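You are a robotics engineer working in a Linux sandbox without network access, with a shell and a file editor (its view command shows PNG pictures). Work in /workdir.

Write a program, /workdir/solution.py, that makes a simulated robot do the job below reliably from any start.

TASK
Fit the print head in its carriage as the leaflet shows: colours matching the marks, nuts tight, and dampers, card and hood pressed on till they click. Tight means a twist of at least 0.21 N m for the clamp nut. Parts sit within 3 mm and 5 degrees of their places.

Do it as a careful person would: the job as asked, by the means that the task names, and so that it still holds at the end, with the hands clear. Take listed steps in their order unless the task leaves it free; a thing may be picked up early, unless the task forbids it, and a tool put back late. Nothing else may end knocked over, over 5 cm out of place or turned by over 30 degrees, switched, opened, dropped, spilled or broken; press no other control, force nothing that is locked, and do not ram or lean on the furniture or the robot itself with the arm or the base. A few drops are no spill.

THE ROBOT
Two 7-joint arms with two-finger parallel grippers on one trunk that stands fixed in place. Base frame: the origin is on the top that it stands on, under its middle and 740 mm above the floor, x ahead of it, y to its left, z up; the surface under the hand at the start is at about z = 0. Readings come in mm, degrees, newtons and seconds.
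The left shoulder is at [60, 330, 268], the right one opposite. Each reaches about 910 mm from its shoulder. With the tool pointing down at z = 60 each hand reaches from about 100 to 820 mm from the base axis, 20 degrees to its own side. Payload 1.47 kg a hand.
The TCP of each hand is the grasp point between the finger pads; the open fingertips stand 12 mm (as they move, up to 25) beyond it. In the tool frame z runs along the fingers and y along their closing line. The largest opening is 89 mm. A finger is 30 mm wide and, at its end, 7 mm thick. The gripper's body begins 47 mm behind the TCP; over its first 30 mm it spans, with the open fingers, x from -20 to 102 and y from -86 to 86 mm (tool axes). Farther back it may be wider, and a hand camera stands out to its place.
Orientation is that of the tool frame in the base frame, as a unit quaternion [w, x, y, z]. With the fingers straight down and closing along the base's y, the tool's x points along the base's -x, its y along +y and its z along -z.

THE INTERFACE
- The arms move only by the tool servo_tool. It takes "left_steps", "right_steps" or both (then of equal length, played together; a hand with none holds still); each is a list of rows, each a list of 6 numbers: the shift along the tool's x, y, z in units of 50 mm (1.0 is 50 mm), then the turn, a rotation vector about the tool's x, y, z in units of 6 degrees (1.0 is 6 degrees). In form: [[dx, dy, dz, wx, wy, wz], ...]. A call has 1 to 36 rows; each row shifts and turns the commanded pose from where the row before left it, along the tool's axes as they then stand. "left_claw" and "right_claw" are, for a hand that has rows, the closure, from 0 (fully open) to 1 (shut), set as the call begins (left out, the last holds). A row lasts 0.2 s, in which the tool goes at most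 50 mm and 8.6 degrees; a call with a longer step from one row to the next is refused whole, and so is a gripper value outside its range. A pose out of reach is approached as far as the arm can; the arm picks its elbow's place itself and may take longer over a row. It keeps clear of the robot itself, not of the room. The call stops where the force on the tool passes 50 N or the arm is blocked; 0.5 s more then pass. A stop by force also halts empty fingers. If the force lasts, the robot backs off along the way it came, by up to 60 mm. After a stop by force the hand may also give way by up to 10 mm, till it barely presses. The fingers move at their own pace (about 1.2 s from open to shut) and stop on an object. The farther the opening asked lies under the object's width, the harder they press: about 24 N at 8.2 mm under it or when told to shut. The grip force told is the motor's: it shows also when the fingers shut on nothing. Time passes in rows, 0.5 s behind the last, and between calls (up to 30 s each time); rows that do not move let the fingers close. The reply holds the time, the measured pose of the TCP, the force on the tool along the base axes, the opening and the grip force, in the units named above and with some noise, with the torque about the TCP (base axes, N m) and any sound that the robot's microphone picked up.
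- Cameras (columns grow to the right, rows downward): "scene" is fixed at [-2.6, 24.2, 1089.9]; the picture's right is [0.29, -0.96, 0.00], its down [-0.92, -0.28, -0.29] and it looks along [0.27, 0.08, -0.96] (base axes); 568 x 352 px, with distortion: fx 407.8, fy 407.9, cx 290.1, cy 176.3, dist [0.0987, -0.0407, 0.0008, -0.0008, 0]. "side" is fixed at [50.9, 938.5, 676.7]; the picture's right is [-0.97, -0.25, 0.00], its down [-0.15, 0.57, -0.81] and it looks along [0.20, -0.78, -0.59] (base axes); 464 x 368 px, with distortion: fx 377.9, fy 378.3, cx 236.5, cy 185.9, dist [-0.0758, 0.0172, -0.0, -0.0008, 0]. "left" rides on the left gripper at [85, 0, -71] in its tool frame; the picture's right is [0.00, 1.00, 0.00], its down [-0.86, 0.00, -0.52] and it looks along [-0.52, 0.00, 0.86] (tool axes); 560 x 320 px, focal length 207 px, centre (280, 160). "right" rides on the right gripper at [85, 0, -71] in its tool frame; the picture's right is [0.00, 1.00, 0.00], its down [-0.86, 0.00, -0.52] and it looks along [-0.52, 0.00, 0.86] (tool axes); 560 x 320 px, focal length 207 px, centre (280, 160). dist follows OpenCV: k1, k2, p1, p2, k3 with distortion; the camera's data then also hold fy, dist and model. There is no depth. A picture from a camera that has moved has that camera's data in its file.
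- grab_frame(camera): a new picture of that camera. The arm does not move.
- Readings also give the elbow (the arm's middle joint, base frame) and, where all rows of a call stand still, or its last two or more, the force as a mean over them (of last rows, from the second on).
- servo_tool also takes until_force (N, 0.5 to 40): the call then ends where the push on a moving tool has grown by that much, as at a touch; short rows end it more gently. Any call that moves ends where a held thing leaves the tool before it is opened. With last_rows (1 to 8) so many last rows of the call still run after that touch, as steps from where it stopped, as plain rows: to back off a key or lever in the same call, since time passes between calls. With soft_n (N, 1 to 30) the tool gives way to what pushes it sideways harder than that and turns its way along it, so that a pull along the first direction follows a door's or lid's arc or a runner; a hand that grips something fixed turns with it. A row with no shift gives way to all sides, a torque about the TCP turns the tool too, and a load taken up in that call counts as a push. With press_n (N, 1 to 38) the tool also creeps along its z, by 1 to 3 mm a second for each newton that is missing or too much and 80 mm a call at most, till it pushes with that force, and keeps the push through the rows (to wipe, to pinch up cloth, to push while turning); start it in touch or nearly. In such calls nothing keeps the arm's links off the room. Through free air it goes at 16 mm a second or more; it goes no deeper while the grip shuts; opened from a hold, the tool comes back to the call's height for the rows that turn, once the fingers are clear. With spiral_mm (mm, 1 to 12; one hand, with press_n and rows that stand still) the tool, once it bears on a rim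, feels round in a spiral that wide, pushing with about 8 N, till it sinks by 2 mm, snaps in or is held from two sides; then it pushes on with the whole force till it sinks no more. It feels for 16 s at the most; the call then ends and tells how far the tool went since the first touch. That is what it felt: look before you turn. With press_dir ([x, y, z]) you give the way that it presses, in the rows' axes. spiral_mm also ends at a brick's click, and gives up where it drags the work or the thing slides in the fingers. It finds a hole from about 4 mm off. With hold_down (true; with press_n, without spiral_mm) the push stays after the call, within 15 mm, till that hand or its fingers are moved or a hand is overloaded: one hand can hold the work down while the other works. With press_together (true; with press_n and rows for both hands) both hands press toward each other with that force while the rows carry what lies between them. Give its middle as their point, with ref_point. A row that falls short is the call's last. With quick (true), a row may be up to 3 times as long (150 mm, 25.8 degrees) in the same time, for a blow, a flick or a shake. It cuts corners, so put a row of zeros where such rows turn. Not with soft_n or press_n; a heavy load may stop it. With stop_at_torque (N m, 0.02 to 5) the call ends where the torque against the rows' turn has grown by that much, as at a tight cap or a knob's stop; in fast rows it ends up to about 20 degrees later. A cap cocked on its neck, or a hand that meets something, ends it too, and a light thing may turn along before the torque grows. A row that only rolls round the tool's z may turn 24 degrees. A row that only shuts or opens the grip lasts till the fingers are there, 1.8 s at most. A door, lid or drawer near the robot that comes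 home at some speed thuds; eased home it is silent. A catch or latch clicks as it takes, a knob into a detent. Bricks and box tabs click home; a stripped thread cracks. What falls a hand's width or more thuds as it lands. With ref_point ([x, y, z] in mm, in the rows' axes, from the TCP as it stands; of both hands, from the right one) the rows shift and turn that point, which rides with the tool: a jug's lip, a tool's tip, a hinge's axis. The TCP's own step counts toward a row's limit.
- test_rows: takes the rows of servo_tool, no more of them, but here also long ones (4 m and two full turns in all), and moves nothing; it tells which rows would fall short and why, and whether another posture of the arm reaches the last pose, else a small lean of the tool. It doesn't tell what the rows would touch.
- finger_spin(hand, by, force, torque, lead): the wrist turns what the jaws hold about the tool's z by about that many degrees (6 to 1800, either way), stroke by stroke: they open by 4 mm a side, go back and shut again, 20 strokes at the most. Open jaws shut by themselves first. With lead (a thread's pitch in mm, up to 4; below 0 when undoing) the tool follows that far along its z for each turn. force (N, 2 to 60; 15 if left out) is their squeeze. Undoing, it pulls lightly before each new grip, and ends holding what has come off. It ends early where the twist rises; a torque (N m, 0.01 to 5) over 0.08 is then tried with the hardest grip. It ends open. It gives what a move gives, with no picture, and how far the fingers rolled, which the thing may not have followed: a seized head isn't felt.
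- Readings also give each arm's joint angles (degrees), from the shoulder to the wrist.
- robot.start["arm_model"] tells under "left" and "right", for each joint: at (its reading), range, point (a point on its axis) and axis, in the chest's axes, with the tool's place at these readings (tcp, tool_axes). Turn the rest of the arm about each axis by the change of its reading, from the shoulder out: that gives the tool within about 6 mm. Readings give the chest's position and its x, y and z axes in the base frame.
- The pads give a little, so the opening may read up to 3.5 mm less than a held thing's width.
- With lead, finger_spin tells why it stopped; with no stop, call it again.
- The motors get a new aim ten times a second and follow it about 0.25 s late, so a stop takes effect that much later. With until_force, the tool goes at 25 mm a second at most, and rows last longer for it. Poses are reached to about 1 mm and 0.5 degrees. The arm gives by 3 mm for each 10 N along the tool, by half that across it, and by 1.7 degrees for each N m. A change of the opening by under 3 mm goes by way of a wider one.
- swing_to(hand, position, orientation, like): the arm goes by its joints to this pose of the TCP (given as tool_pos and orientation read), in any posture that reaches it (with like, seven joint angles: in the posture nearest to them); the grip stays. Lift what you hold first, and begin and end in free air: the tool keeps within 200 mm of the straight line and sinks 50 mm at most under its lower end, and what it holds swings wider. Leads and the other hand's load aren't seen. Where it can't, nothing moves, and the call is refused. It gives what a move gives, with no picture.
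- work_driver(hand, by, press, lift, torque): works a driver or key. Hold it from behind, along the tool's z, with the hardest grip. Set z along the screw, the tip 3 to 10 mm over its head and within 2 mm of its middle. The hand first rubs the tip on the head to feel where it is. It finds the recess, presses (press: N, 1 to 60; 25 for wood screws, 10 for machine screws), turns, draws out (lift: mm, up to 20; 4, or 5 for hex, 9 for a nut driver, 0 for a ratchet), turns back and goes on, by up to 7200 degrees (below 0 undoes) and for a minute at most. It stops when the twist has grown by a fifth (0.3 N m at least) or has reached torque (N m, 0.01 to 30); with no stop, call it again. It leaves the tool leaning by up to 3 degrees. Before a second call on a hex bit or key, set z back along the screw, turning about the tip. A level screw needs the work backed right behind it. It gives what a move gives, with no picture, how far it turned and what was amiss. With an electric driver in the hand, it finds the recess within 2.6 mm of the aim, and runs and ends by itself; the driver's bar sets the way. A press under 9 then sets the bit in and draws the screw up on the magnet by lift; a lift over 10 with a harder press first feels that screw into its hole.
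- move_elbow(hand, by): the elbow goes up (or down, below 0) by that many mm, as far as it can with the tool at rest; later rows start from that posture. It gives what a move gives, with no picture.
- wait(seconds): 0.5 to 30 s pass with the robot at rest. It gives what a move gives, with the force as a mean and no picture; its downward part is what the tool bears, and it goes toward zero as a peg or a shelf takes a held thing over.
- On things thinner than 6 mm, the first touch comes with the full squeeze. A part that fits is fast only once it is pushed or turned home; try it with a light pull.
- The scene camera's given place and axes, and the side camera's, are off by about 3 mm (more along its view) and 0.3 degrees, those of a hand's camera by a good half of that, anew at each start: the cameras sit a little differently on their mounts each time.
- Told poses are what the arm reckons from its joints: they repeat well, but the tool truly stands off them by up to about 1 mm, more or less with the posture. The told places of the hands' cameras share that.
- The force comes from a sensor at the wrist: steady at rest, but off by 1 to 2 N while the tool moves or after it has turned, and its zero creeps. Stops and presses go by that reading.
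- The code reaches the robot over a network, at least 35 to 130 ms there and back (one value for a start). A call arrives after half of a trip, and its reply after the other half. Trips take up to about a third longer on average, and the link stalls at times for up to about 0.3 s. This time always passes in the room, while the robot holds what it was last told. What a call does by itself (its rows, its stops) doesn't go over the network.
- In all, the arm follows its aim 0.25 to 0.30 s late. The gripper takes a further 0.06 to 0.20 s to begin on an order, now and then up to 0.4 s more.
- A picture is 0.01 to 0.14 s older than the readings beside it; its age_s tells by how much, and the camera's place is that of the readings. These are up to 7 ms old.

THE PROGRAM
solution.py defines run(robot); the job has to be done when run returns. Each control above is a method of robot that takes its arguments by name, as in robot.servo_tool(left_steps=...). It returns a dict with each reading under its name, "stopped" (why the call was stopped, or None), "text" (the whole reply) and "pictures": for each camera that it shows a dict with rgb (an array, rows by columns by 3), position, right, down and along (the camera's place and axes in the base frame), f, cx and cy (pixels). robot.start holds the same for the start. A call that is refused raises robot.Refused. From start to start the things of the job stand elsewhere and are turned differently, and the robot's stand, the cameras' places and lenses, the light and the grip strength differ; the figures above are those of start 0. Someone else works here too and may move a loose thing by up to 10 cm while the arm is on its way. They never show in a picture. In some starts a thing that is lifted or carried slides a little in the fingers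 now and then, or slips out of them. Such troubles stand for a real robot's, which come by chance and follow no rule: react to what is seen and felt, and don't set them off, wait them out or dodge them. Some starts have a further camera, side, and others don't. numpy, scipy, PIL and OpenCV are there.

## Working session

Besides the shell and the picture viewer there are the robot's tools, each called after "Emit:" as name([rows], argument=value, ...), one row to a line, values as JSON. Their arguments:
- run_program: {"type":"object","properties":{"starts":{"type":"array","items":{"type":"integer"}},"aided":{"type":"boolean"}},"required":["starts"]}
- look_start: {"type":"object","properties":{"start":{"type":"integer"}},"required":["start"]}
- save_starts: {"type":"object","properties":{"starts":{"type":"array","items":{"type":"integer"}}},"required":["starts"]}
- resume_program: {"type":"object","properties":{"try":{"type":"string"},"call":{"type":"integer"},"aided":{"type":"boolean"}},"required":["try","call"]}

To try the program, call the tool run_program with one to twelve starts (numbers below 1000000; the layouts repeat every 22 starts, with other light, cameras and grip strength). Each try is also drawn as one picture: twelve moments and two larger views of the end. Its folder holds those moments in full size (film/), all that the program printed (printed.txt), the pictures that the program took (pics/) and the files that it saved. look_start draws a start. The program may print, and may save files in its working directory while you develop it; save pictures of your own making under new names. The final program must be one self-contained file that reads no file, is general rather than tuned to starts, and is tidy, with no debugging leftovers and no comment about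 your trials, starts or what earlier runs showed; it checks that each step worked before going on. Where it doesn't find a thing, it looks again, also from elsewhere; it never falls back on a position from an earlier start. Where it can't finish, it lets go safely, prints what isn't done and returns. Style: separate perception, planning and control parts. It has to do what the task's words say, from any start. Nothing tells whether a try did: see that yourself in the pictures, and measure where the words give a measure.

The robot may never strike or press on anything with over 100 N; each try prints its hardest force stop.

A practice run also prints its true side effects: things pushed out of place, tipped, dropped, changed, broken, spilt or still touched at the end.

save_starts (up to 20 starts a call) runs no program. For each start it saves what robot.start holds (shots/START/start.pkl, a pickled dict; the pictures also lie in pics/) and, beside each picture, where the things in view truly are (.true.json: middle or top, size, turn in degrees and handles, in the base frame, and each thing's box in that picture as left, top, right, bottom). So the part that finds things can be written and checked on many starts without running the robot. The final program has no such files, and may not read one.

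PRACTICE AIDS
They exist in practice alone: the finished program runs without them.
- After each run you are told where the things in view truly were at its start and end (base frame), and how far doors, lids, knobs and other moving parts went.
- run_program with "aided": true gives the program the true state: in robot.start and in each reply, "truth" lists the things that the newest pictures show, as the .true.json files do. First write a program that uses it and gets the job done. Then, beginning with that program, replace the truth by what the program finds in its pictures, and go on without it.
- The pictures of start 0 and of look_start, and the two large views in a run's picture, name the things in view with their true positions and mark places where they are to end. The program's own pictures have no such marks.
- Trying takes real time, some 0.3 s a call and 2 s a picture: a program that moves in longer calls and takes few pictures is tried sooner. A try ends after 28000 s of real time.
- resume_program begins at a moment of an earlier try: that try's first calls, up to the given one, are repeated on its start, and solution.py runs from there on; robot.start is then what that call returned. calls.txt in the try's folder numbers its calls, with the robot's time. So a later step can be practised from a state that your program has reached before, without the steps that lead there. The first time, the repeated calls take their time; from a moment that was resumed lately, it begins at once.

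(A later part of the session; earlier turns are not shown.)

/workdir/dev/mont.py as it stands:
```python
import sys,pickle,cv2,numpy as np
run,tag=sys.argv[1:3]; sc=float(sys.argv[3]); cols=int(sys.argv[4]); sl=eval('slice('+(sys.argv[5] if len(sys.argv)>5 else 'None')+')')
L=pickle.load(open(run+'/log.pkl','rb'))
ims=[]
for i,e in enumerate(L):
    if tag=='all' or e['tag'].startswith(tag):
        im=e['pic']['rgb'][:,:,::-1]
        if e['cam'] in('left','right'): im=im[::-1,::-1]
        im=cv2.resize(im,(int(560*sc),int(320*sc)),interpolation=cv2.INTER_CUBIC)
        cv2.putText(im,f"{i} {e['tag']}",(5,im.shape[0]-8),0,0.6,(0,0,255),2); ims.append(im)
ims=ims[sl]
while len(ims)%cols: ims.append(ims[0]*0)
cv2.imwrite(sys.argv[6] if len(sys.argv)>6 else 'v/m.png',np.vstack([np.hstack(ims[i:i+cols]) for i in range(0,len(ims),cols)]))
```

```bash
cd /workdir; cut -c1-210 runs/004_start0/printed.txt | head -64; python3 dev/mont.py runs/004_start0 hood 1.6 2; python3 dev/mont.py runs/004_start0 car 1.15 3 None v/m2.png
```

```text
swing right [ 250 -520  300] [249.7, -520.2, 299.7] [-45.  -42.1   0.  140.6   0.   81.5   0. ] [-43.7, -42.0, -1.1, 140.5, -0.5, 81.6, 0.6] 3.5 None
swing left [389. 517. 200.] [388.6, 517.0, 199.9] [ -29.6  -15.7    0.   137.9   -0.    57.7 -117.6] [-26.2, -15.9, -3.3, 138.2, -0.8, 57.5, -117.0] 5.8 None
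swing left [387.6 557.3  74. ] [386.9, 557.8, 74.0] [ -34.8    2.3    0.   143.    -0.    34.6 -122.8] [-27.5, 2.3, -7.3, 143.1, 0.3, 34.7, -123.0] 1.5 None
swing left [348.7 515.6  74. ] [348.2, 515.6, 73.7] [-32.7  -7.3   0.  154.1   0.   33.1 -30.7] [-28.2, -7.3, -4.6, 154.2, -1.3, 33.0, -29.7] 2.7 None
swing left [390.4 476.7  74. ] [390.4, 476.3, 73.7] [-23.9  -4.    0.  150.5   0.   33.4  68.1] [-29.0, -3.9, 5.2, 150.6, 0.5, 33.4, 67.8] 2.9 None
swing left [429.3 518.4  74. ] [429.8, 518.9, 73.9] [-27.    4.9   0.  139.8  -0.   35.3 155. ] [-29.3, 5.0, 2.2, 139.6, -0.3, 35.4, 155.1] 2.7 None
swing left [390.8 482.9 104.3] [390.8, 483.0, 104.3] [-14.8  -9.3   0.  152.2 -40.8  39.2 -69.1] [-17.1, -9.4, 2.3, 152.4, -40.7, 38.8, -69.2] 5.3 None
swing left [423.1 518.8 104.3] [423.1, 518.7, 103.9] [-23.   16.3   0.  116.5  -8.8  71.1 -15.4] [-20.5, 16.4, -2.6, 116.4, -8.3, 71.0, -15.7] 2.0 None
swing left [387.2 551.1 104.3] [387.0, 551.0, 104.3] [-43.7   8.6   0.  128.1  21.3  62.   36.1] [-40.8, 8.5, -2.9, 128.1, 21.6, 62.0, 35.8] 2.0 None
swing left [354.9 515.2 104.3] [355.3, 515.4, 104.7] [-31.5 -19.8   0.  166.4  47.   16.  107.9] [-32.0, -19.8, 0.5, 166.3, 47.6, 16.2, 107.5] 2.4 None
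swing left [389. 517. 200.] [389.3, 517.7, 200.0] [ -29.6  -15.7    0.   137.9   -0.    57.7 -117.6] [-25.4, -15.6, -4.1, 137.8, -1.2, 57.7, -116.6] 5.3 None
swing left [365 200 200] [364.8, 200.0, 199.2] [  23.1  -25.4    0.   146.2   -0.    59.3 -166.9] [24.1, -25.4, -0.9, 146.2, -0.4, 59.2, -166.5] 2.0 None
swing left [404.7 193.   81. ] [404.1, 192.9, 80.6] [  21.7   -3.4    0.   148.4   -0.    35.1 -168.3] [24.0, -3.4, -2.4, 148.3, -0.1, 35.3, -168.1] 1.3 None
swing left [372.  239.7  81. ] [371.7, 239.6, 80.8] [ 16.1 -12.    0.  157.4  -0.   34.6 -83.9] [14.3, -12.1, 2.0, 157.6, 0.9, 34.3, -84.6] 2.7 None
swing left [325.3 207.   81. ] [324.6, 207.0, 81.0] [ 24.9 -18.9   0.  163.5  -0.   35.4  14.9] [23.8, -19.0, 1.3, 163.6, 0.6, 35.3, 14.5] 2.9 None
swing left [358.  160.3  81. ] [357.7, 159.9, 81.3] [ 29.7  -8.5   0.  153.9  -0.   34.6 109.7] [27.3, -8.5, 2.5, 153.8, 0.9, 34.9, 109.1] 2.8 None
swing left [331.3 205.3 111.3] [331.5, 205.4, 110.9] [  12.3  -32.8    0.   174.1   -5.8   13.9 -109.7] [26.4, -37.7, -4.9, 179.4, -32.7, 15.9, -137.1] 5.8 None
swing left [359.7 166.3 111.3] [359.4, 166.2, 111.1] [ 40.8  -3.7   0.  142.1 -25.1  58.  -41.7] [36.4, -3.7, 4.4, 142.1, -24.7, 57.9, -42.0] 2.8 None
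swing left [398.7 194.7 111.3] [399.1, 194.2, 111.2] [ 19.2   9.    0.  125.    4.5  70.7   7.7] [18.2, 9.1, 1.0, 124.9, 4.5, 70.6, 7.9] 1.9 None
swing left [370.3 233.7 111.3] [370.3, 233.9, 111.2] [  3.9 -14.3   0.  154.5  34.7  47.7  59.5] [4.1, -14.3, -0.2, 154.6, 34.7, 47.8, 59.5] 2.2 None
swing left [365 200 200] [365.0, 199.9, 199.5] [  23.1  -25.4    0.   146.2   -0.    59.3 -166.9] [26.0, -25.4, -2.7, 146.1, -1.3, 59.4, -165.9] 5.4 None
swing left [350 283 200] [349.6, 283.0, 199.7] [  9.2 -34.1   0.  152.2  -0.   61.8 174. ] [0.6, -34.5, 8.0, 152.2, 5.0, 62.1, 174.5] 7.4 None
swing left [389.7 276.   86. ] [390.2, 276.2, 85.8] [  9.3 -11.1   0.  155.4   0.   35.7 174. ] [-5.3, -11.3, 15.2, 155.2, 5.0, 35.9, 175.3] 1.4 None
swing left [357.  322.7  86. ] [357.1, 323.3, 86.3] [  1.4 -18.8   0.  162.4  -0.   36.4 -98.6] [3.0, -18.9, -1.7, 162.4, -1.3, 36.3, -97.4] 6.2 None
swing left [310.3 290.   86. ] [309.9, 289.7, 86.0] [  9.1 -29.7   0.  170.4   0.   39.4  -0.9] [8.9, -30.0, 0.4, 170.6, 0.2, 39.2, -0.7] 2.9 None
swing left [343.  243.3  86. ] [343.4, 243.3, 86.4] [ 17.  -19.    0.  162.6  -0.   36.5  97. ] [16.3, -18.9, 0.9, 162.4, 0.2, 36.7, 96.7] 2.8 None
swing left [350 283 200] [349.8, 282.9, 200.2] [  9.2 -34.1   0.  152.2  -0.   61.8 174. ] [1.6, -34.7, 6.9, 152.5, 4.6, 61.8, 175.3] 2.4 None
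swing left [410 200 200] [410.2, 200.4, 200.0] [  20.4  -16.7    0.   138.9   -0.    57.8 -169.6] [23.7, -16.6, -3.2, 138.8, -1.0, 57.9, -168.7] 7.6 None
swing left [449.7 193.   81. ] [449.5, 192.9, 80.3] [  19.4    3.7    0.   139.8   -0.    36.5 -170.6] [23.3, 3.9, -4.0, 139.6, 0.6, 36.8, -171.0] 1.3 None
swing left [417.  239.7  81. ] [416.9, 240.0, 80.8] [ 14.2  -3.9   0.  148.9  -0.   35.  -85.8] [19.7, -4.0, -5.6, 149.1, -0.8, 34.8, -85.2] 2.6 None
swing left [370.3 207.   81. ] [370.2, 207.4, 81.1] [ 21.6 -10.3   0.  155.7  -0.   34.6  11.6] [20.5, -10.3, 1.2, 155.6, 0.3, 34.7, 11.3] 2.9 None
swing left [403.  160.3  81. ] [402.9, 160.0, 80.9] [ 26.3  -1.4   0.  146.   -0.   35.4 106.3] [15.7, -1.4, 10.7, 145.9, 0.3, 35.6, 106.4] 2.8 None
swing left [410 200 200] [410.3, 200.6, 199.9] [  20.4  -16.7    0.   138.9   -0.    57.8 -169.6] [21.5, -16.7, -1.1, 138.9, -0.3, 57.7, -169.7] 6.3 None
swing left [463. 281. 200.] [462.6, 280.8, 200.0] [  6.9 -10.2   0.  132.8  -0.   57.5 105.9] [3.3, -10.3, 3.4, 132.7, 0.9, 57.6, 105.0] 6.2 None
swing left [469.3 241.1  71. ] [469.1, 240.7, 70.5] [ 12.2   6.    0.  139.   -0.   35.  111.2] [5.8, 6.3, 6.4, 138.7, -1.0, 35.3, 111.7] 1.3 None
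swing left [502.9 287.3  71. ] [502.6, 287.1, 71.3] [   5.5   10.1    0.   133.4    0.    36.5 -165.5] [1.9, 10.1, 3.6, 133.4, -1.0, 36.6, -164.7] 6.3 None
swing left [456.7 320.9  71. ] [456.7, 321.2, 70.5] [  1.3   2.5   0.  143.5  -0.   34.  -79.7] [4.9, 2.4, -3.6, 143.7, 0.3, 33.7, -80.0] 2.7 None
swing left [423.1 274.7  71. ] [423.6, 275.0, 71.1] [  8.7  -2.5   0.  149.5  -0.   33.   17.7] [8.3, -2.5, 0.3, 149.6, -0.2, 32.7, 17.6] 2.8 None
swing left [463. 281. 200.] [462.7, 281.4, 200.2] [  6.9 -10.2   0.  132.8  -0.   57.5 105.9] [2.0, -10.4, 4.6, 132.9, 1.2, 57.4, 104.8] 2.7 None
swing left [252. 146. 200.] [251.6, 146.0, 199.2] [ 43.8 -41.    0.  156.4  -0.   64.6  84.8] [41.7, -41.4, 2.1, 156.7, 1.4, 64.4, 83.7] 1.7 None
swing left [221.5 119.5  78. ] [221.4, 119.5, 78.4] [ 52.5 -24.7   0.  168.7  -0.   36.1  93.5] [50.4, -24.9, 2.7, 168.8, 1.6, 36.0, 92.6] 1.4 None
swing left [278.5 115.5  78. ] [278.4, 115.8, 77.5] [ 44.5 -15.3   0.  161.1   0.   34.2 174. ] [42.8, -15.2, 1.7, 161.1, 1.0, 34.1, 174.8] 2.7 None
swing left [282.5 172.5  78. ] [282.5, 172.3, 78.1] [  35.3  -22.9    0.   167.3   -0.    35.6 -103.7] [37.5, -22.8, -2.7, 167.2, -1.4, 35.6, -102.8] 6.4 None
swing left [225.5 176.5  78. ] [225.5, 176.8, 77.9] [ 42.8 -36.4   0.  175.9  -0.   40.5  -6.2] [42.5, -36.6, 0.6, 176.1, 0.3, 40.4, -6.3] 2.9 None
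swing left [252. 146. 200.] [251.8, 145.7, 200.1] [ 43.8 -41.    0.  156.4  -0.   64.6  84.8] [40.7, -41.4, 3.0, 156.6, 2.0, 64.5, 82.9] 2.7 None
swing left [250 520 300] [250.1, 520.3, 300.1] [-45.  -42.1   0.  140.6   0.   81.5   0. ] [-44.1, -41.9, -0.7, 140.4, -0.4, 81.7, 0.5] 2.5 None
swing left [212. 418. 200.] [212.0, 418.1, 200.0] [ -30.1  -67.6    0.   167.3   -0.    80.3 -133.1] [-30.6, -67.7, 0.4, 167.4, 0.4, 80.3, -133.6] 3.6 None
swing left [221.1 457.3  76. ] [221.3, 457.4, 76.3] [ -38.3  -43.4    0.   179.7   -0.    43.7 -141.3] [-36.5, -43.5, -2.8, 179.7, -2.7, 43.8, -139.6] 1.6 None
swing left [172.7 427.1  76. ] [172.4, 427.0, 76.1] [-40.7 -76.3   0.  189.8  -0.   66.5 -53.7] [51.3, 53.6, -119.6, 170.5, -125.1, -58.6, 48.2] 4.8 None
swing left [202.9 378.7  76. ] [202.8, 379.0, 76.1] [-18.8 -74.5   0.  189.4  -0.   65.   58.2] [67.3, -50.3, -59.8, 169.5, 126.8, -56.0, -46.6] 5.9 None
swing left [251.3 408.9  76. ] [251.1, 408.9, 75.7] [-22.4 -42.8   0.  179.4  -0.   43.3 144.6] [-23.5, -42.6, 1.7, 179.4, 1.5, 43.3, 143.8] 4.7 None
swing left [212. 418. 200.] [212.2, 417.9, 200.3] [ -30.1  -67.6    0.   167.3   -0.    80.3 -133.1] [-30.4, -67.7, 0.1, 167.3, 0.3, 80.3, -133.3] 6.3 None
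swing left [ 60 630 300] [59.3, 630.0, 299.7] [-90.  -35.4   0.  136.6   0.   78.8   0. ] [-87.9, -35.3, -1.6, 136.5, -1.1, 78.9, 1.0] 3.5 None
swing right [ 434. -251.  200.] [433.7, -250.9, 200.0] [ 11.9 -14.9   0.  137.2   0.   57.6 143.9] [11.8, -15.0, 0.2, 137.3, -0.1, 57.6, 144.1] 3.6 None
swing right [ 461. -221.   76.] [460.5, -220.5, 75.5] [ 15.2   4.8   0.  139.5   0.   35.7 147.2] [12.8, 4.8, 2.6, 139.5, -0.6, 35.8, 147.7] 1.3 None
swing right [ 404. -224.   76.] [404.1, -224.4, 75.7] [ 17.1  -4.6   0.  150.8   0.   33.8  59.1] [13.2, -4.7, 4.0, 151.0, 0.5, 33.5, 58.6] 2.7 None
swing right [ 407. -281.   76.] [407.3, -281.4, 76.3] [  8.   -6.3   0.  152.6   0.   33.6 -40. ] [14.1, -6.4, -6.3, 152.8, -1.0, 33.4, -39.3] 2.9 None
swing right [ 464. -278.   76.] [463.7, -278.0, 75.5] [   7.3    3.4    0.   141.2   -0.    35.3 -130.7] [15.0, 3.5, -7.6, 141.1, 0.8, 35.5, -131.3] 2.7 None
swing right [ 411.6 -276.8  106.3] [411.7, -276.8, 106.2] [  5.2 -17.2   0.  162.2  47.2  23.5  94.3] [4.1, -17.1, 1.1, 162.1, 48.1, 23.8, 93.4] 5.3 None
swing right [ 459.8 -273.4  106.3] [460.1, -273.7, 106.2] [ -0.3  11.7   0.  123.1  17.6  65.7  30.5] [2.9, 11.9, -3.2, 122.9, 18.0, 66.0, 30.2] 2.2 None
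swing right [ 456.4 -225.2  106.3] [456.5, -225.0, 106.9] [ 20.9  15.1   0.  118.  -12.3  69.7 -21.5] [20.2, 15.2, 0.8, 117.8, -12.5, 70.0, -21.5] 1.9 None
swing right [ 408.2 -228.6  106.3] [407.9, -228.2, 105.9] [ 24.3 -12.6   0.  156.  -43.9  33.6 -78.2] [21.1, -12.6, 3.3, 156.2, -43.5, 33.0, -78.5] 2.0 None
swing right [ 434. -251.  200.] [433.9, -251.5, 199.8] [ 11.9 -14.9   0.  137.2   0.   57.6 143.9] [11.1, -15.0, 0.6, 137.4, 0.5, 57.5, 143.5] 5.2 None
swing right [470. -19. 200.] [469.9, -19.3, 199.7] [  37.2    9.9    0.   109.5    0.    60.6 -150.8] [33.8, 9.9, 3.6, 109.6, -0.9, 60.4, -150.0] 6.6 None
```

View /workdir/v/m.png

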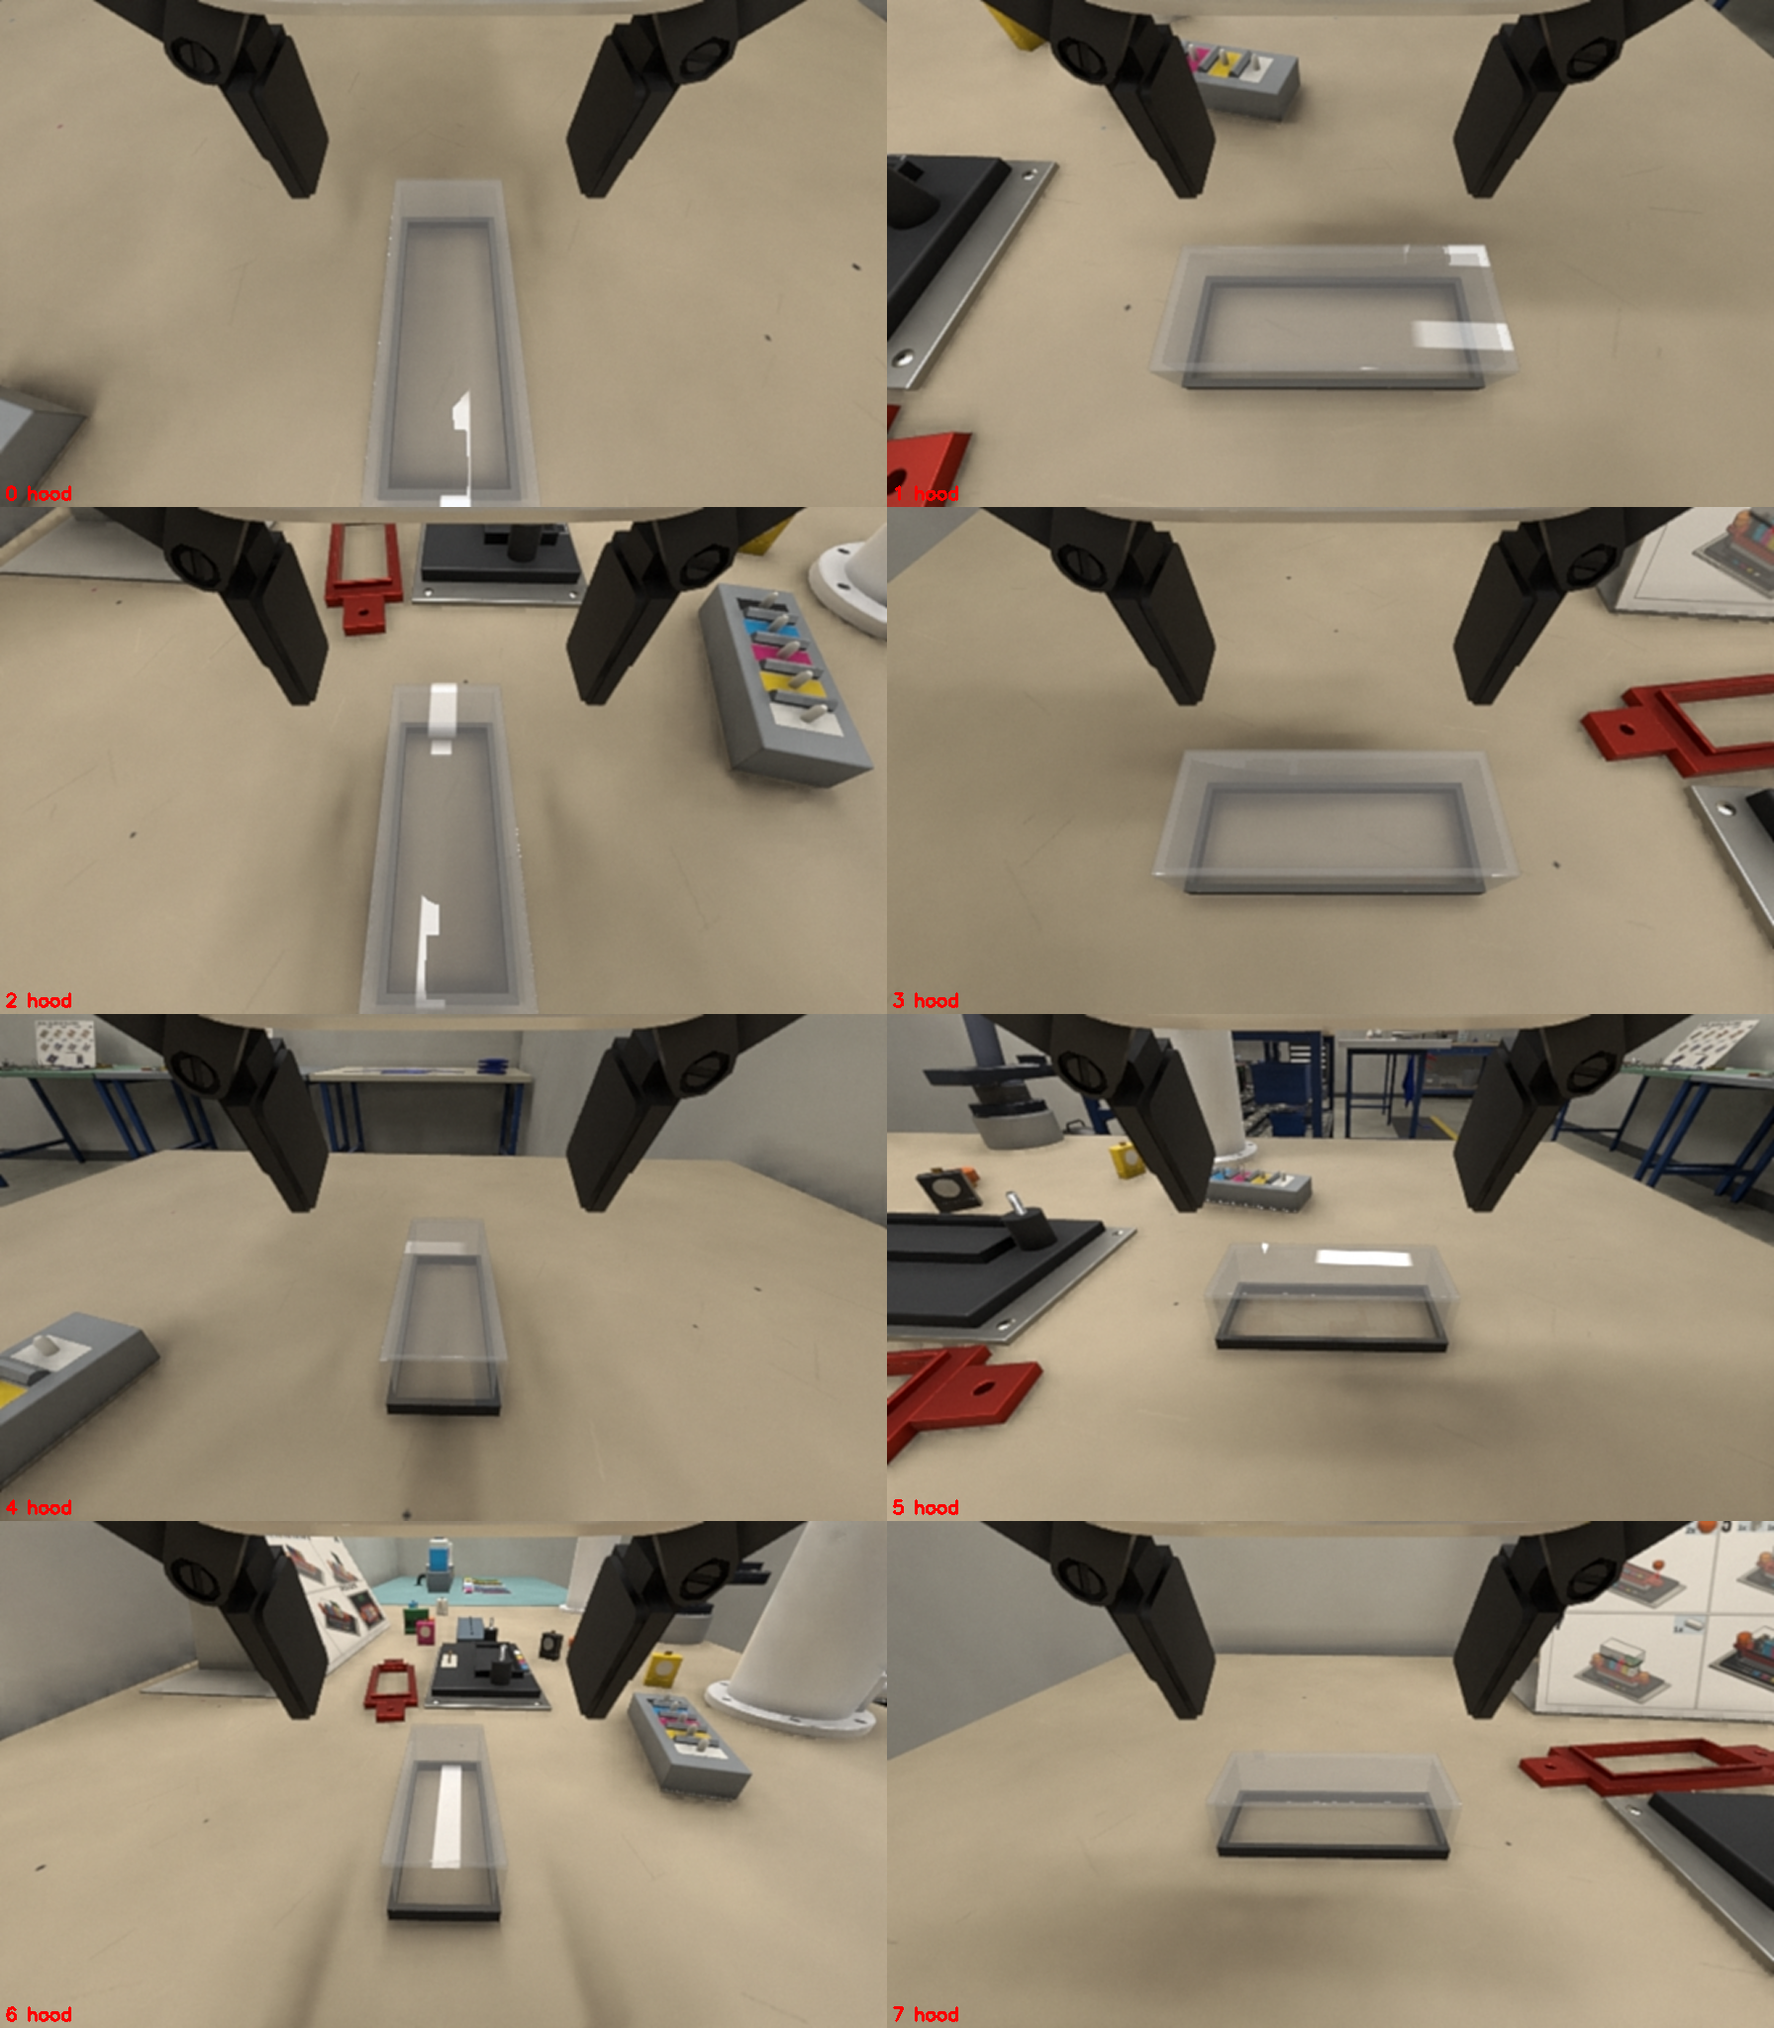

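View /workdir/v/m2.png

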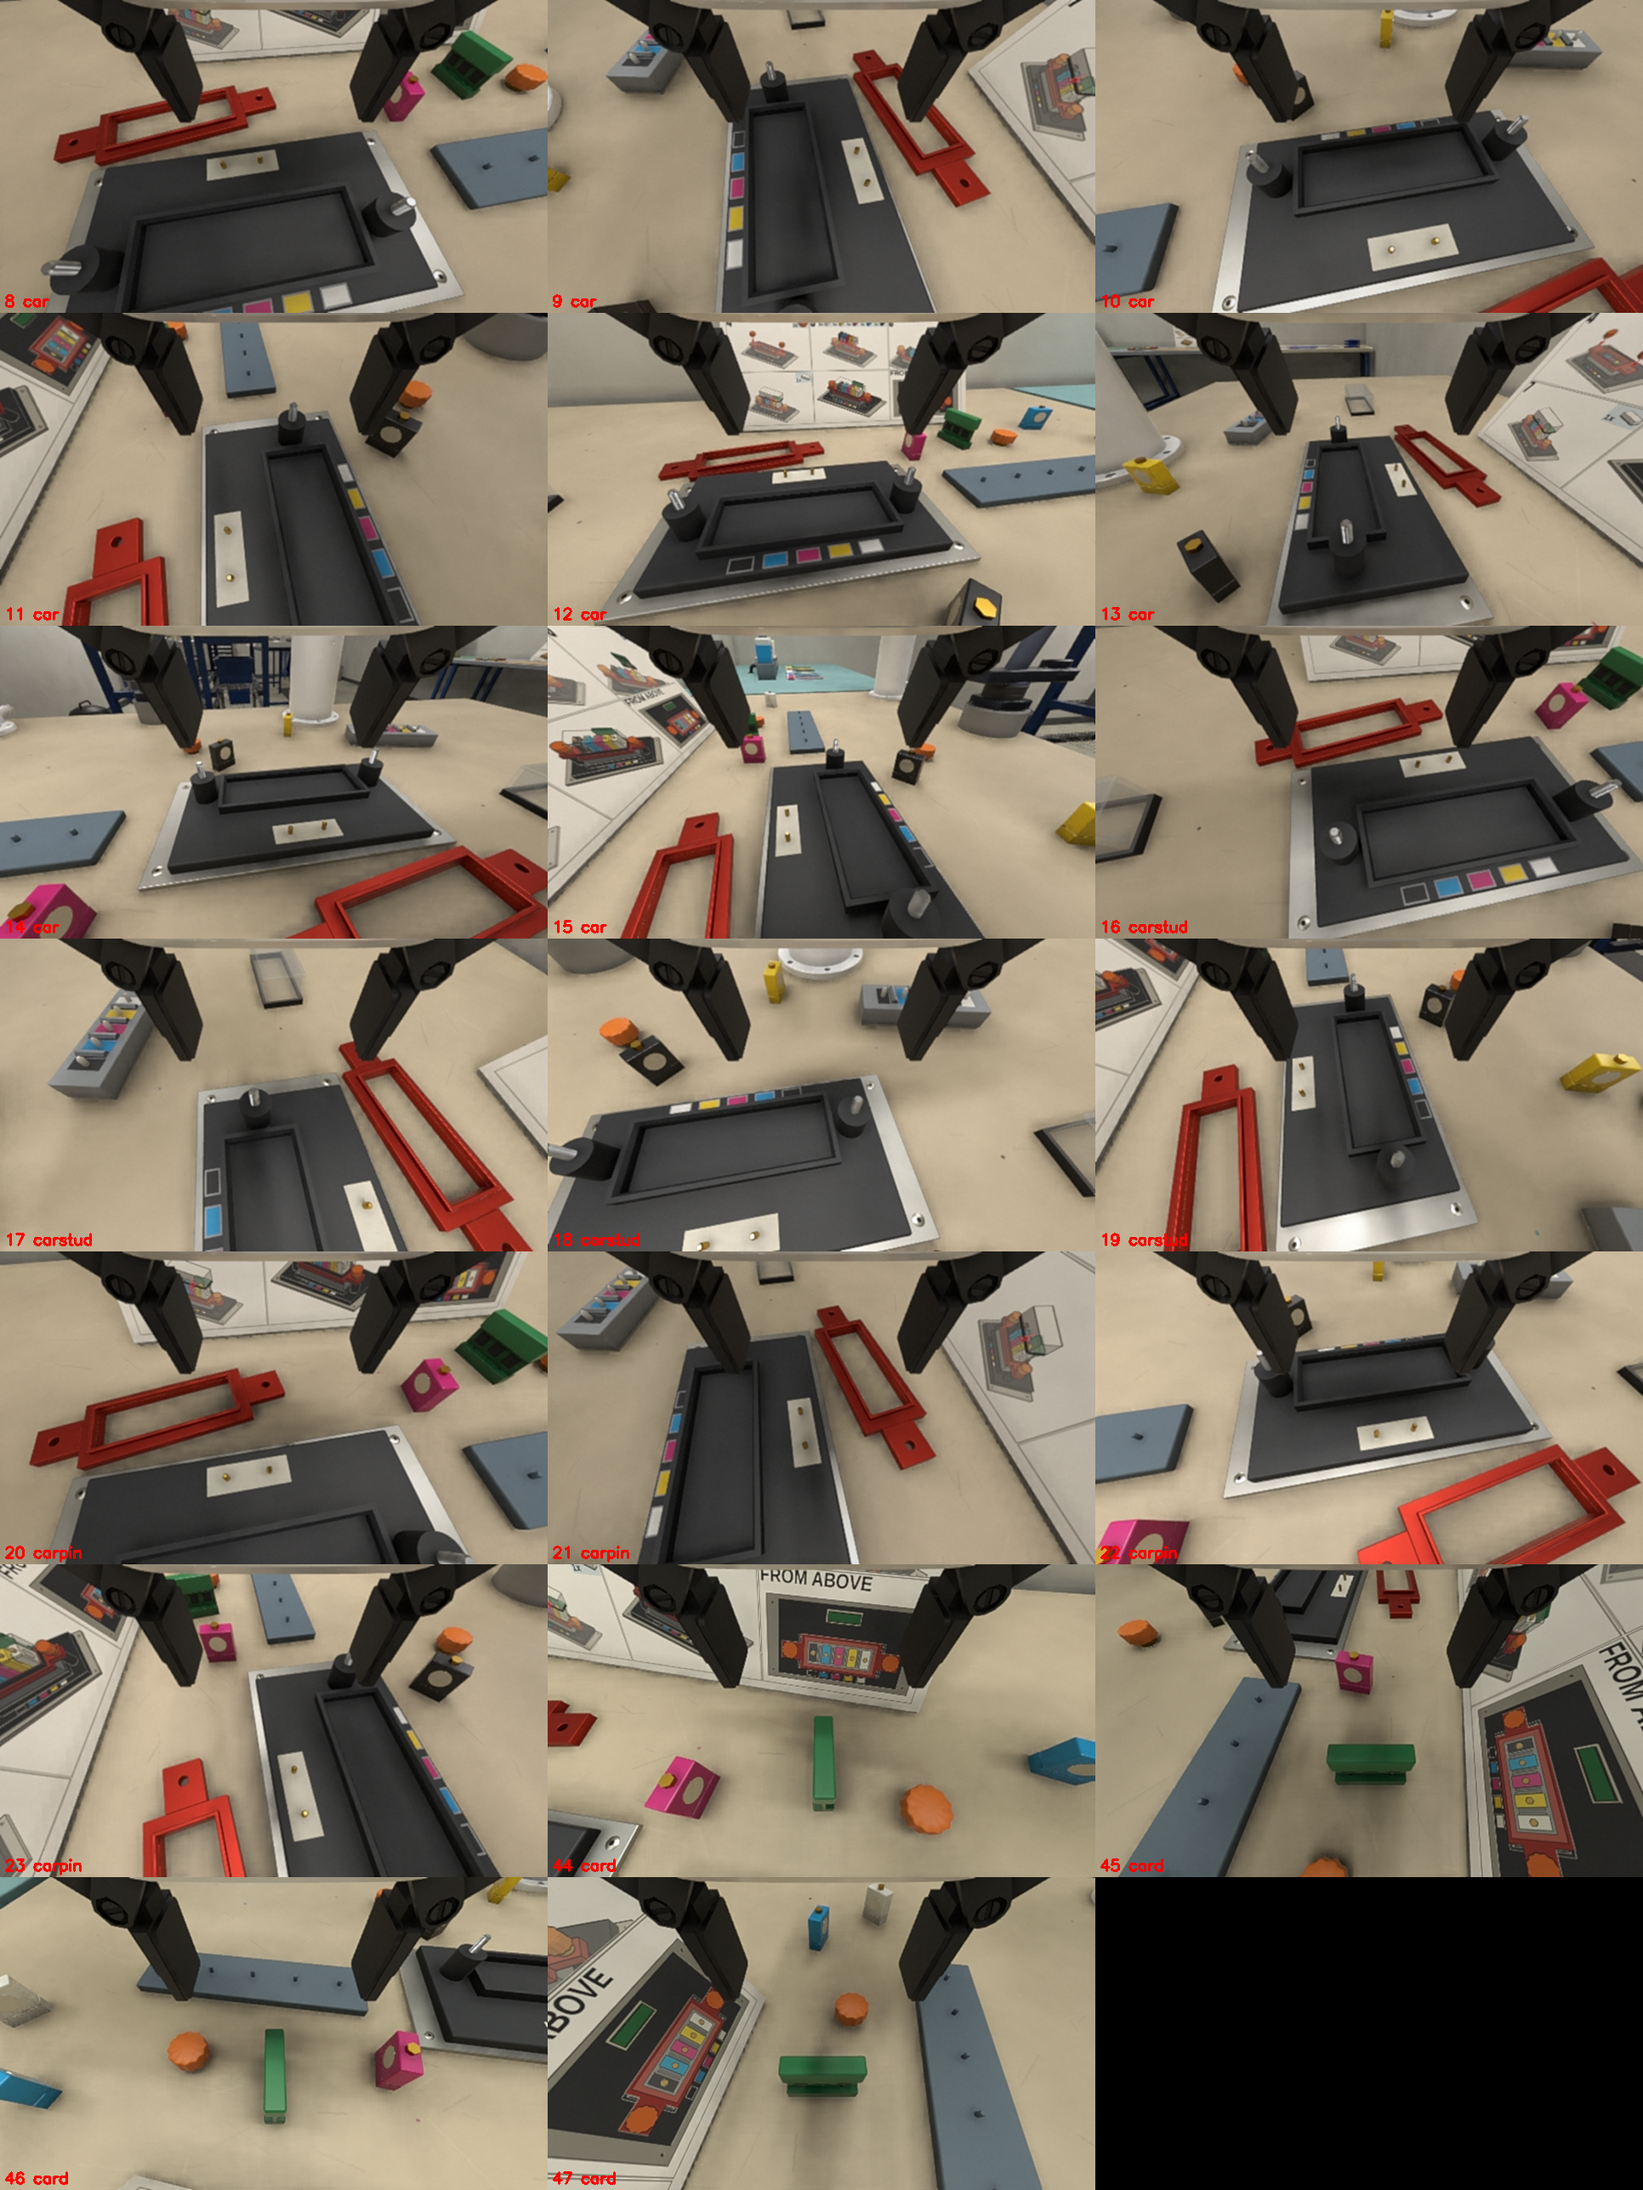

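```bash
cd /workdir && cat > /tmp/m.py <<'E'
import pickle,cv2,numpy as np
L=pickle.load(open('runs/004_start0/log.pkl','rb'))
print([(i,e['tag']) for i,e in enumerate(L)][24:])
def crop(i,cx,cy,w,h,s):
    im=L[i]['pic']['rgb'][::-1,::-1,::-1][cy-h//2:cy+h//2,cx-w//2:cx+w//2]
    im=cv2.resize(im,None,fx=s,fy=s,interpolation=cv2.INTER_CUBIC); cv2.putText(im,str(i),(3,15),0,.5,(0,0,255)); return im
r1=np.hstack([crop(25,280,220,400,160,2),crop(33,280,220,400,160,2)])
r2=np.hstack([crop(i,280,205,80,90,4) for i in (28,29,37,40,41)])
r3=np.hstack([crop(i,280,220,80,90,4) for i in (48,52,53)]+[crop(20,505,90,80,90,4),crop(12,420,115,80,90,4)])
cv2.imwrite('v/m.png',np.vstack([r1,r2,r3]))
E
python3 /tmp/m.py
```

```text
[(24, 'frame'), (25, 'frame'), (26, 'frame'), (27, 'frame'), (28, 'black'), (29, 'black'), (30, 'black'), (31, 'black'), (32, 'head'), (33, 'head'), (34, 'head'), (35, 'head'), (36, 'white'), (37, 'white'), (38, 'white'), (39, 'white'), (40, 'white'), (41, 'white'), (42, 'white'), (43, 'white'), (44, 'card'), (45, 'card'), (46, 'card'), (47, 'card'), (48, 'nut'), (49, 'nut'), (50, 'nut'), (51, 'nut'), (52, 'nut'), (53, 'nut'), (54, 'nut'), (55, 'nut'), (56, 'nut'), (57, 'nut'), (58, 'nut'), (59, 'peg'), (60, 'peg'), (61, 'peg'), (62, 'peg')]
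```

View /workdir/v/m.png

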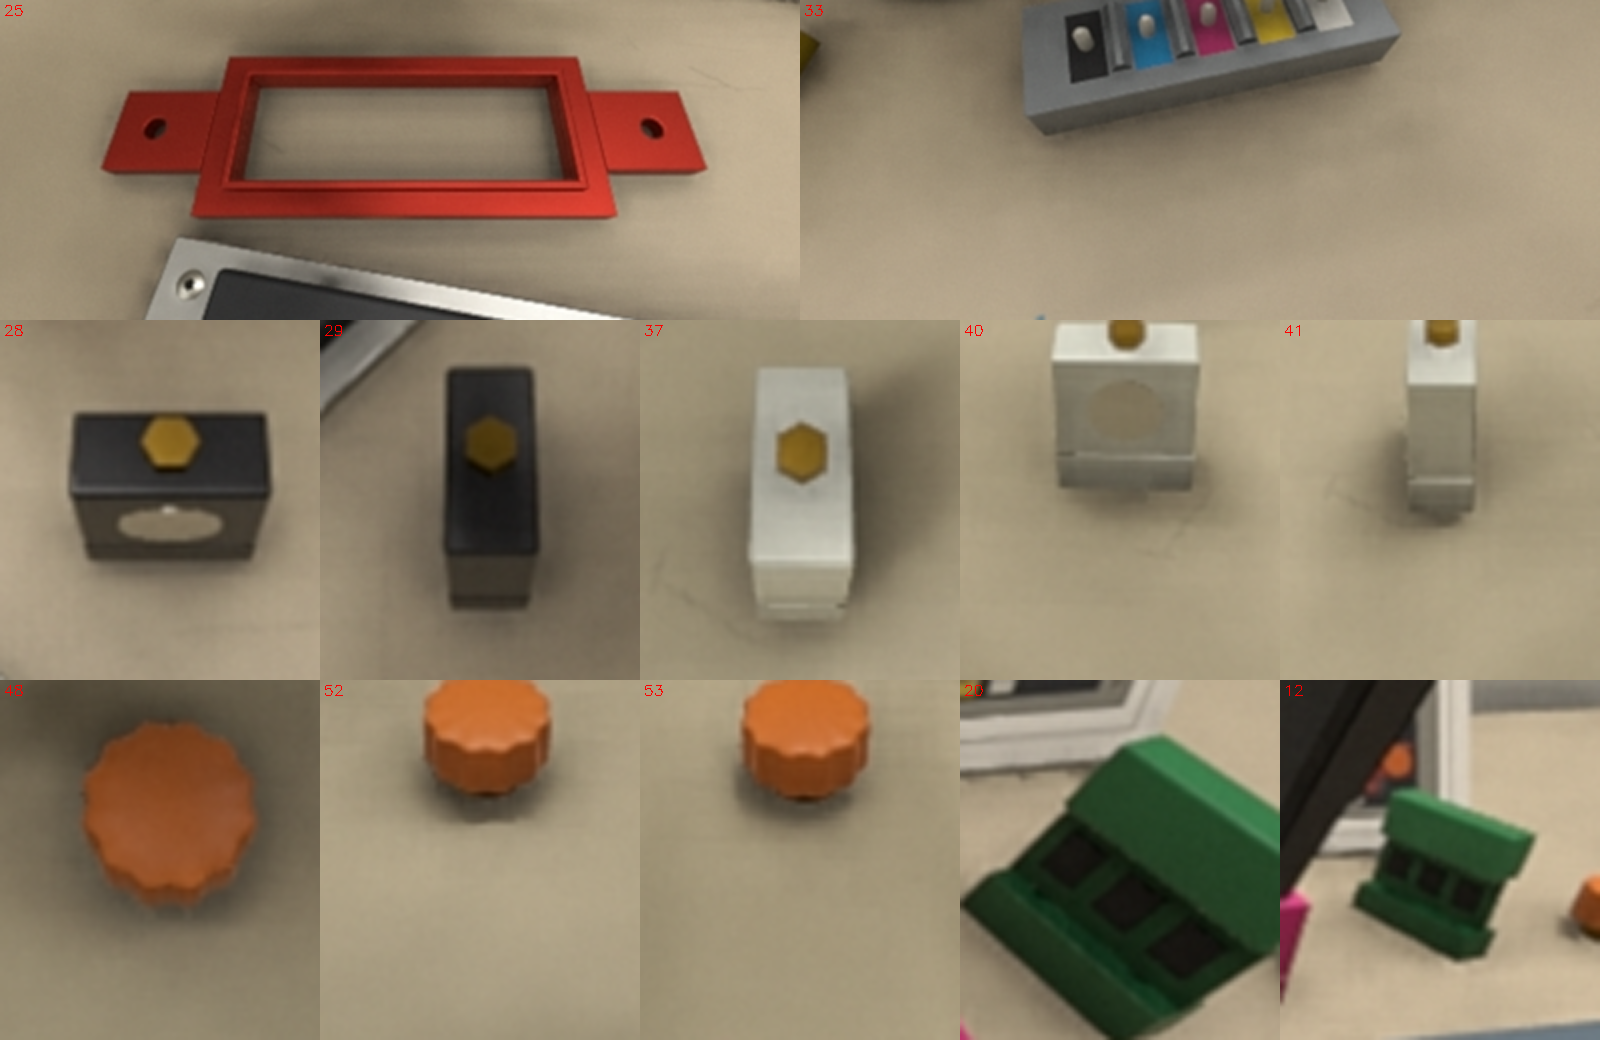

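```bash
cd /workdir && cat > /tmp/tri.py <<'E'
import pickle,numpy as np
np.set_printoptions(precision=1,suppress=True)
L=pickle.load(open('runs/003_start0/log.pkl','rb'))
off={7:(0,0),8:(952,0),9:(0,544),10:(952,544)}
def ray(i,x,y):
    p=L[i]['pic'];u=560-(x-off[i][0])/1.7;v=320-(y-off[i][1])/1.7
    d=p['along']+p['right']*(u-p['cx'])/p['f']+p['down']*(v-p['cy'])/p['f'];return p['position'],d/np.linalg.norm(d)
def tri(n,*obs):
    A=np.zeros((3,3));b=np.zeros(3)
    for o in obs:
        c,d=ray(*o);M=np.eye(3)-np.outer(d,d);A+=M;b+=M@c
    print(n,np.linalg.solve(A,b))
tri('plate far L',(7,244,175),(9,498,1100),(10,1686,918),(8,1206,441))
tri('plate near L',(7,216,393),(9,719,980),(10,1657,708))
tri('plate far R',(8,1432,90),(10,1243,919))
tri('base far L',(7,264,179),(8,1223,421),(10,1658,910))
tri('base far R',(8,1430,109),(10,1272,910))
tri('base near L',(7,241,380),(9,698,960))
tri('sock far L',(7,394,187),(8,1315,297),(9,446,931),(10,1517,897))
tri('sock near R',(7,489,218),(8,1394,230),(9,427,827),(10,1415,863))
tri('pinL',(7,415,200),(8,1339,283),(9,446,902),(10,1493,880))
tri('pinR',(7,465,200),(8,1366,239),(9,421,855),(10,1440,880))
tri('studL',(7,242,298),(8,1345,495),(9,648,990),(10,1655,752))
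tri('studR',(7,624,295),(8,1536,153),(9,449,664))
tri('mag',(7,438,369),(8,1503,347),(9,580,796),(10,1462,719))
tri('white',(7,521,369),(8,1539,277),(9,540,731),(10,1387,719))
tri('pocket far L',(7,304,251),(8,1334,408),(9,560,970),(10,1597,822))
tri('pocket near R',(7,576,352),(8,1546,226),(9,503,700),(10,1337,729))
E
python3 /tmp/tri.py
mkdir -p src; cat > src/00_head.py <<'E'
"""Fits a print head in its carriage: head, clamp frame, nuts, dampers, driver card, hood.

The file has five parts: geometry, shapes of the things, perception, planning and control;
the job itself comes last. Lengths are in mm, angles in degrees, poses are 4 x 4 matrices.
"""
import itertools
import math
from collections import namedtuple

import cv2
import numpy as np
from scipy.spatial.transform import Rotation

# ======================================================================================
# Geometry
# ======================================================================================

X, Y, Z = np.eye(3)


def unit(v):
    return v / np.linalg.norm(v, axis=-1, keepdims=True)


def norm(v):
    return float(np.linalg.norm(v))


def shift(x=0.0, y=0.0, z=0.0):
    pose = np.eye(4)
    pose[:3, 3] = x, y, z
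    return pose


def turn(rotation_vector):
    pose = np.eye(4)
    pose[:3, :3] = cv2.Rodrigues(np.radians(np.asarray(rotation_vector, float)))[0]
    return pose


def flat_pose(x, y, yaw=0.0, z=0.0):
    return shift(x, y, z) @ turn(Z * yaw)


def inverse(pose):
    result = np.eye(4)
    result[:3, :3] = pose[:3, :3].T
    result[:3, 3] = -pose[:3, :3].T @ pose[:3, 3]
    return result


def apply(pose, points):
    return np.asarray(points, float) @ pose[:3, :3].T + pose[:3, 3]


def place_of(pose):
    return pose[:3, 3]


def turn_of(pose):
    return Rotation.from_matrix(pose[:3, :3]).as_rotvec(degrees=True)


def yaw_of(pose):
    return math.degrees(math.atan2(pose[1, 0], pose[0, 0]))


def angle_between(a, b):
    return math.degrees(math.atan2(norm(np.cross(a, b)), float(np.dot(a, b))))


def turn_onto(a, b):
    """The shortest turn that takes direction a to direction b."""
    axis = np.cross(a, b)
    if norm(axis) < 1e-9:
        axis = np.cross(a, X if abs(a[0]) < 0.9 else Y)
    return turn(unit(axis) * angle_between(a, b))


def about(point, rotation):
    return shift(*point) @ rotation @ shift(*-np.asarray(point, float))


def wrap(angle, period=360.0):
    return (angle + period / 2) % period - period / 2


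def box_corners(low, high):
    return np.array(list(itertools.product(*zip(low, high))), float)

E
```

```text
plate far L [416.  330.   16.3]
plate near L [293.7 337.1   9.3]
plate far R [416.4 100.5  12.3]
base far L [412.3 319.8  15.9]
base far R [410.8 115.1  14.2]
base near L [301.1 317.9  19. ]
sock far L [404.3 243.8  23.3]
sock near R [387.6 191.8  21. ]
pinL [396.5 231.5  25.2]
pinR [396.5 204.6  25.8]
studL [339.9 301.4  53.6]
studR [340.5 135.8  57.6]
mag [307.3 217.8  21.7]
white [307.4 175.9  22.7]
pocket far L [365.8 284.6  30.5]
pocket near R [316.1 149.6  25.7]
```

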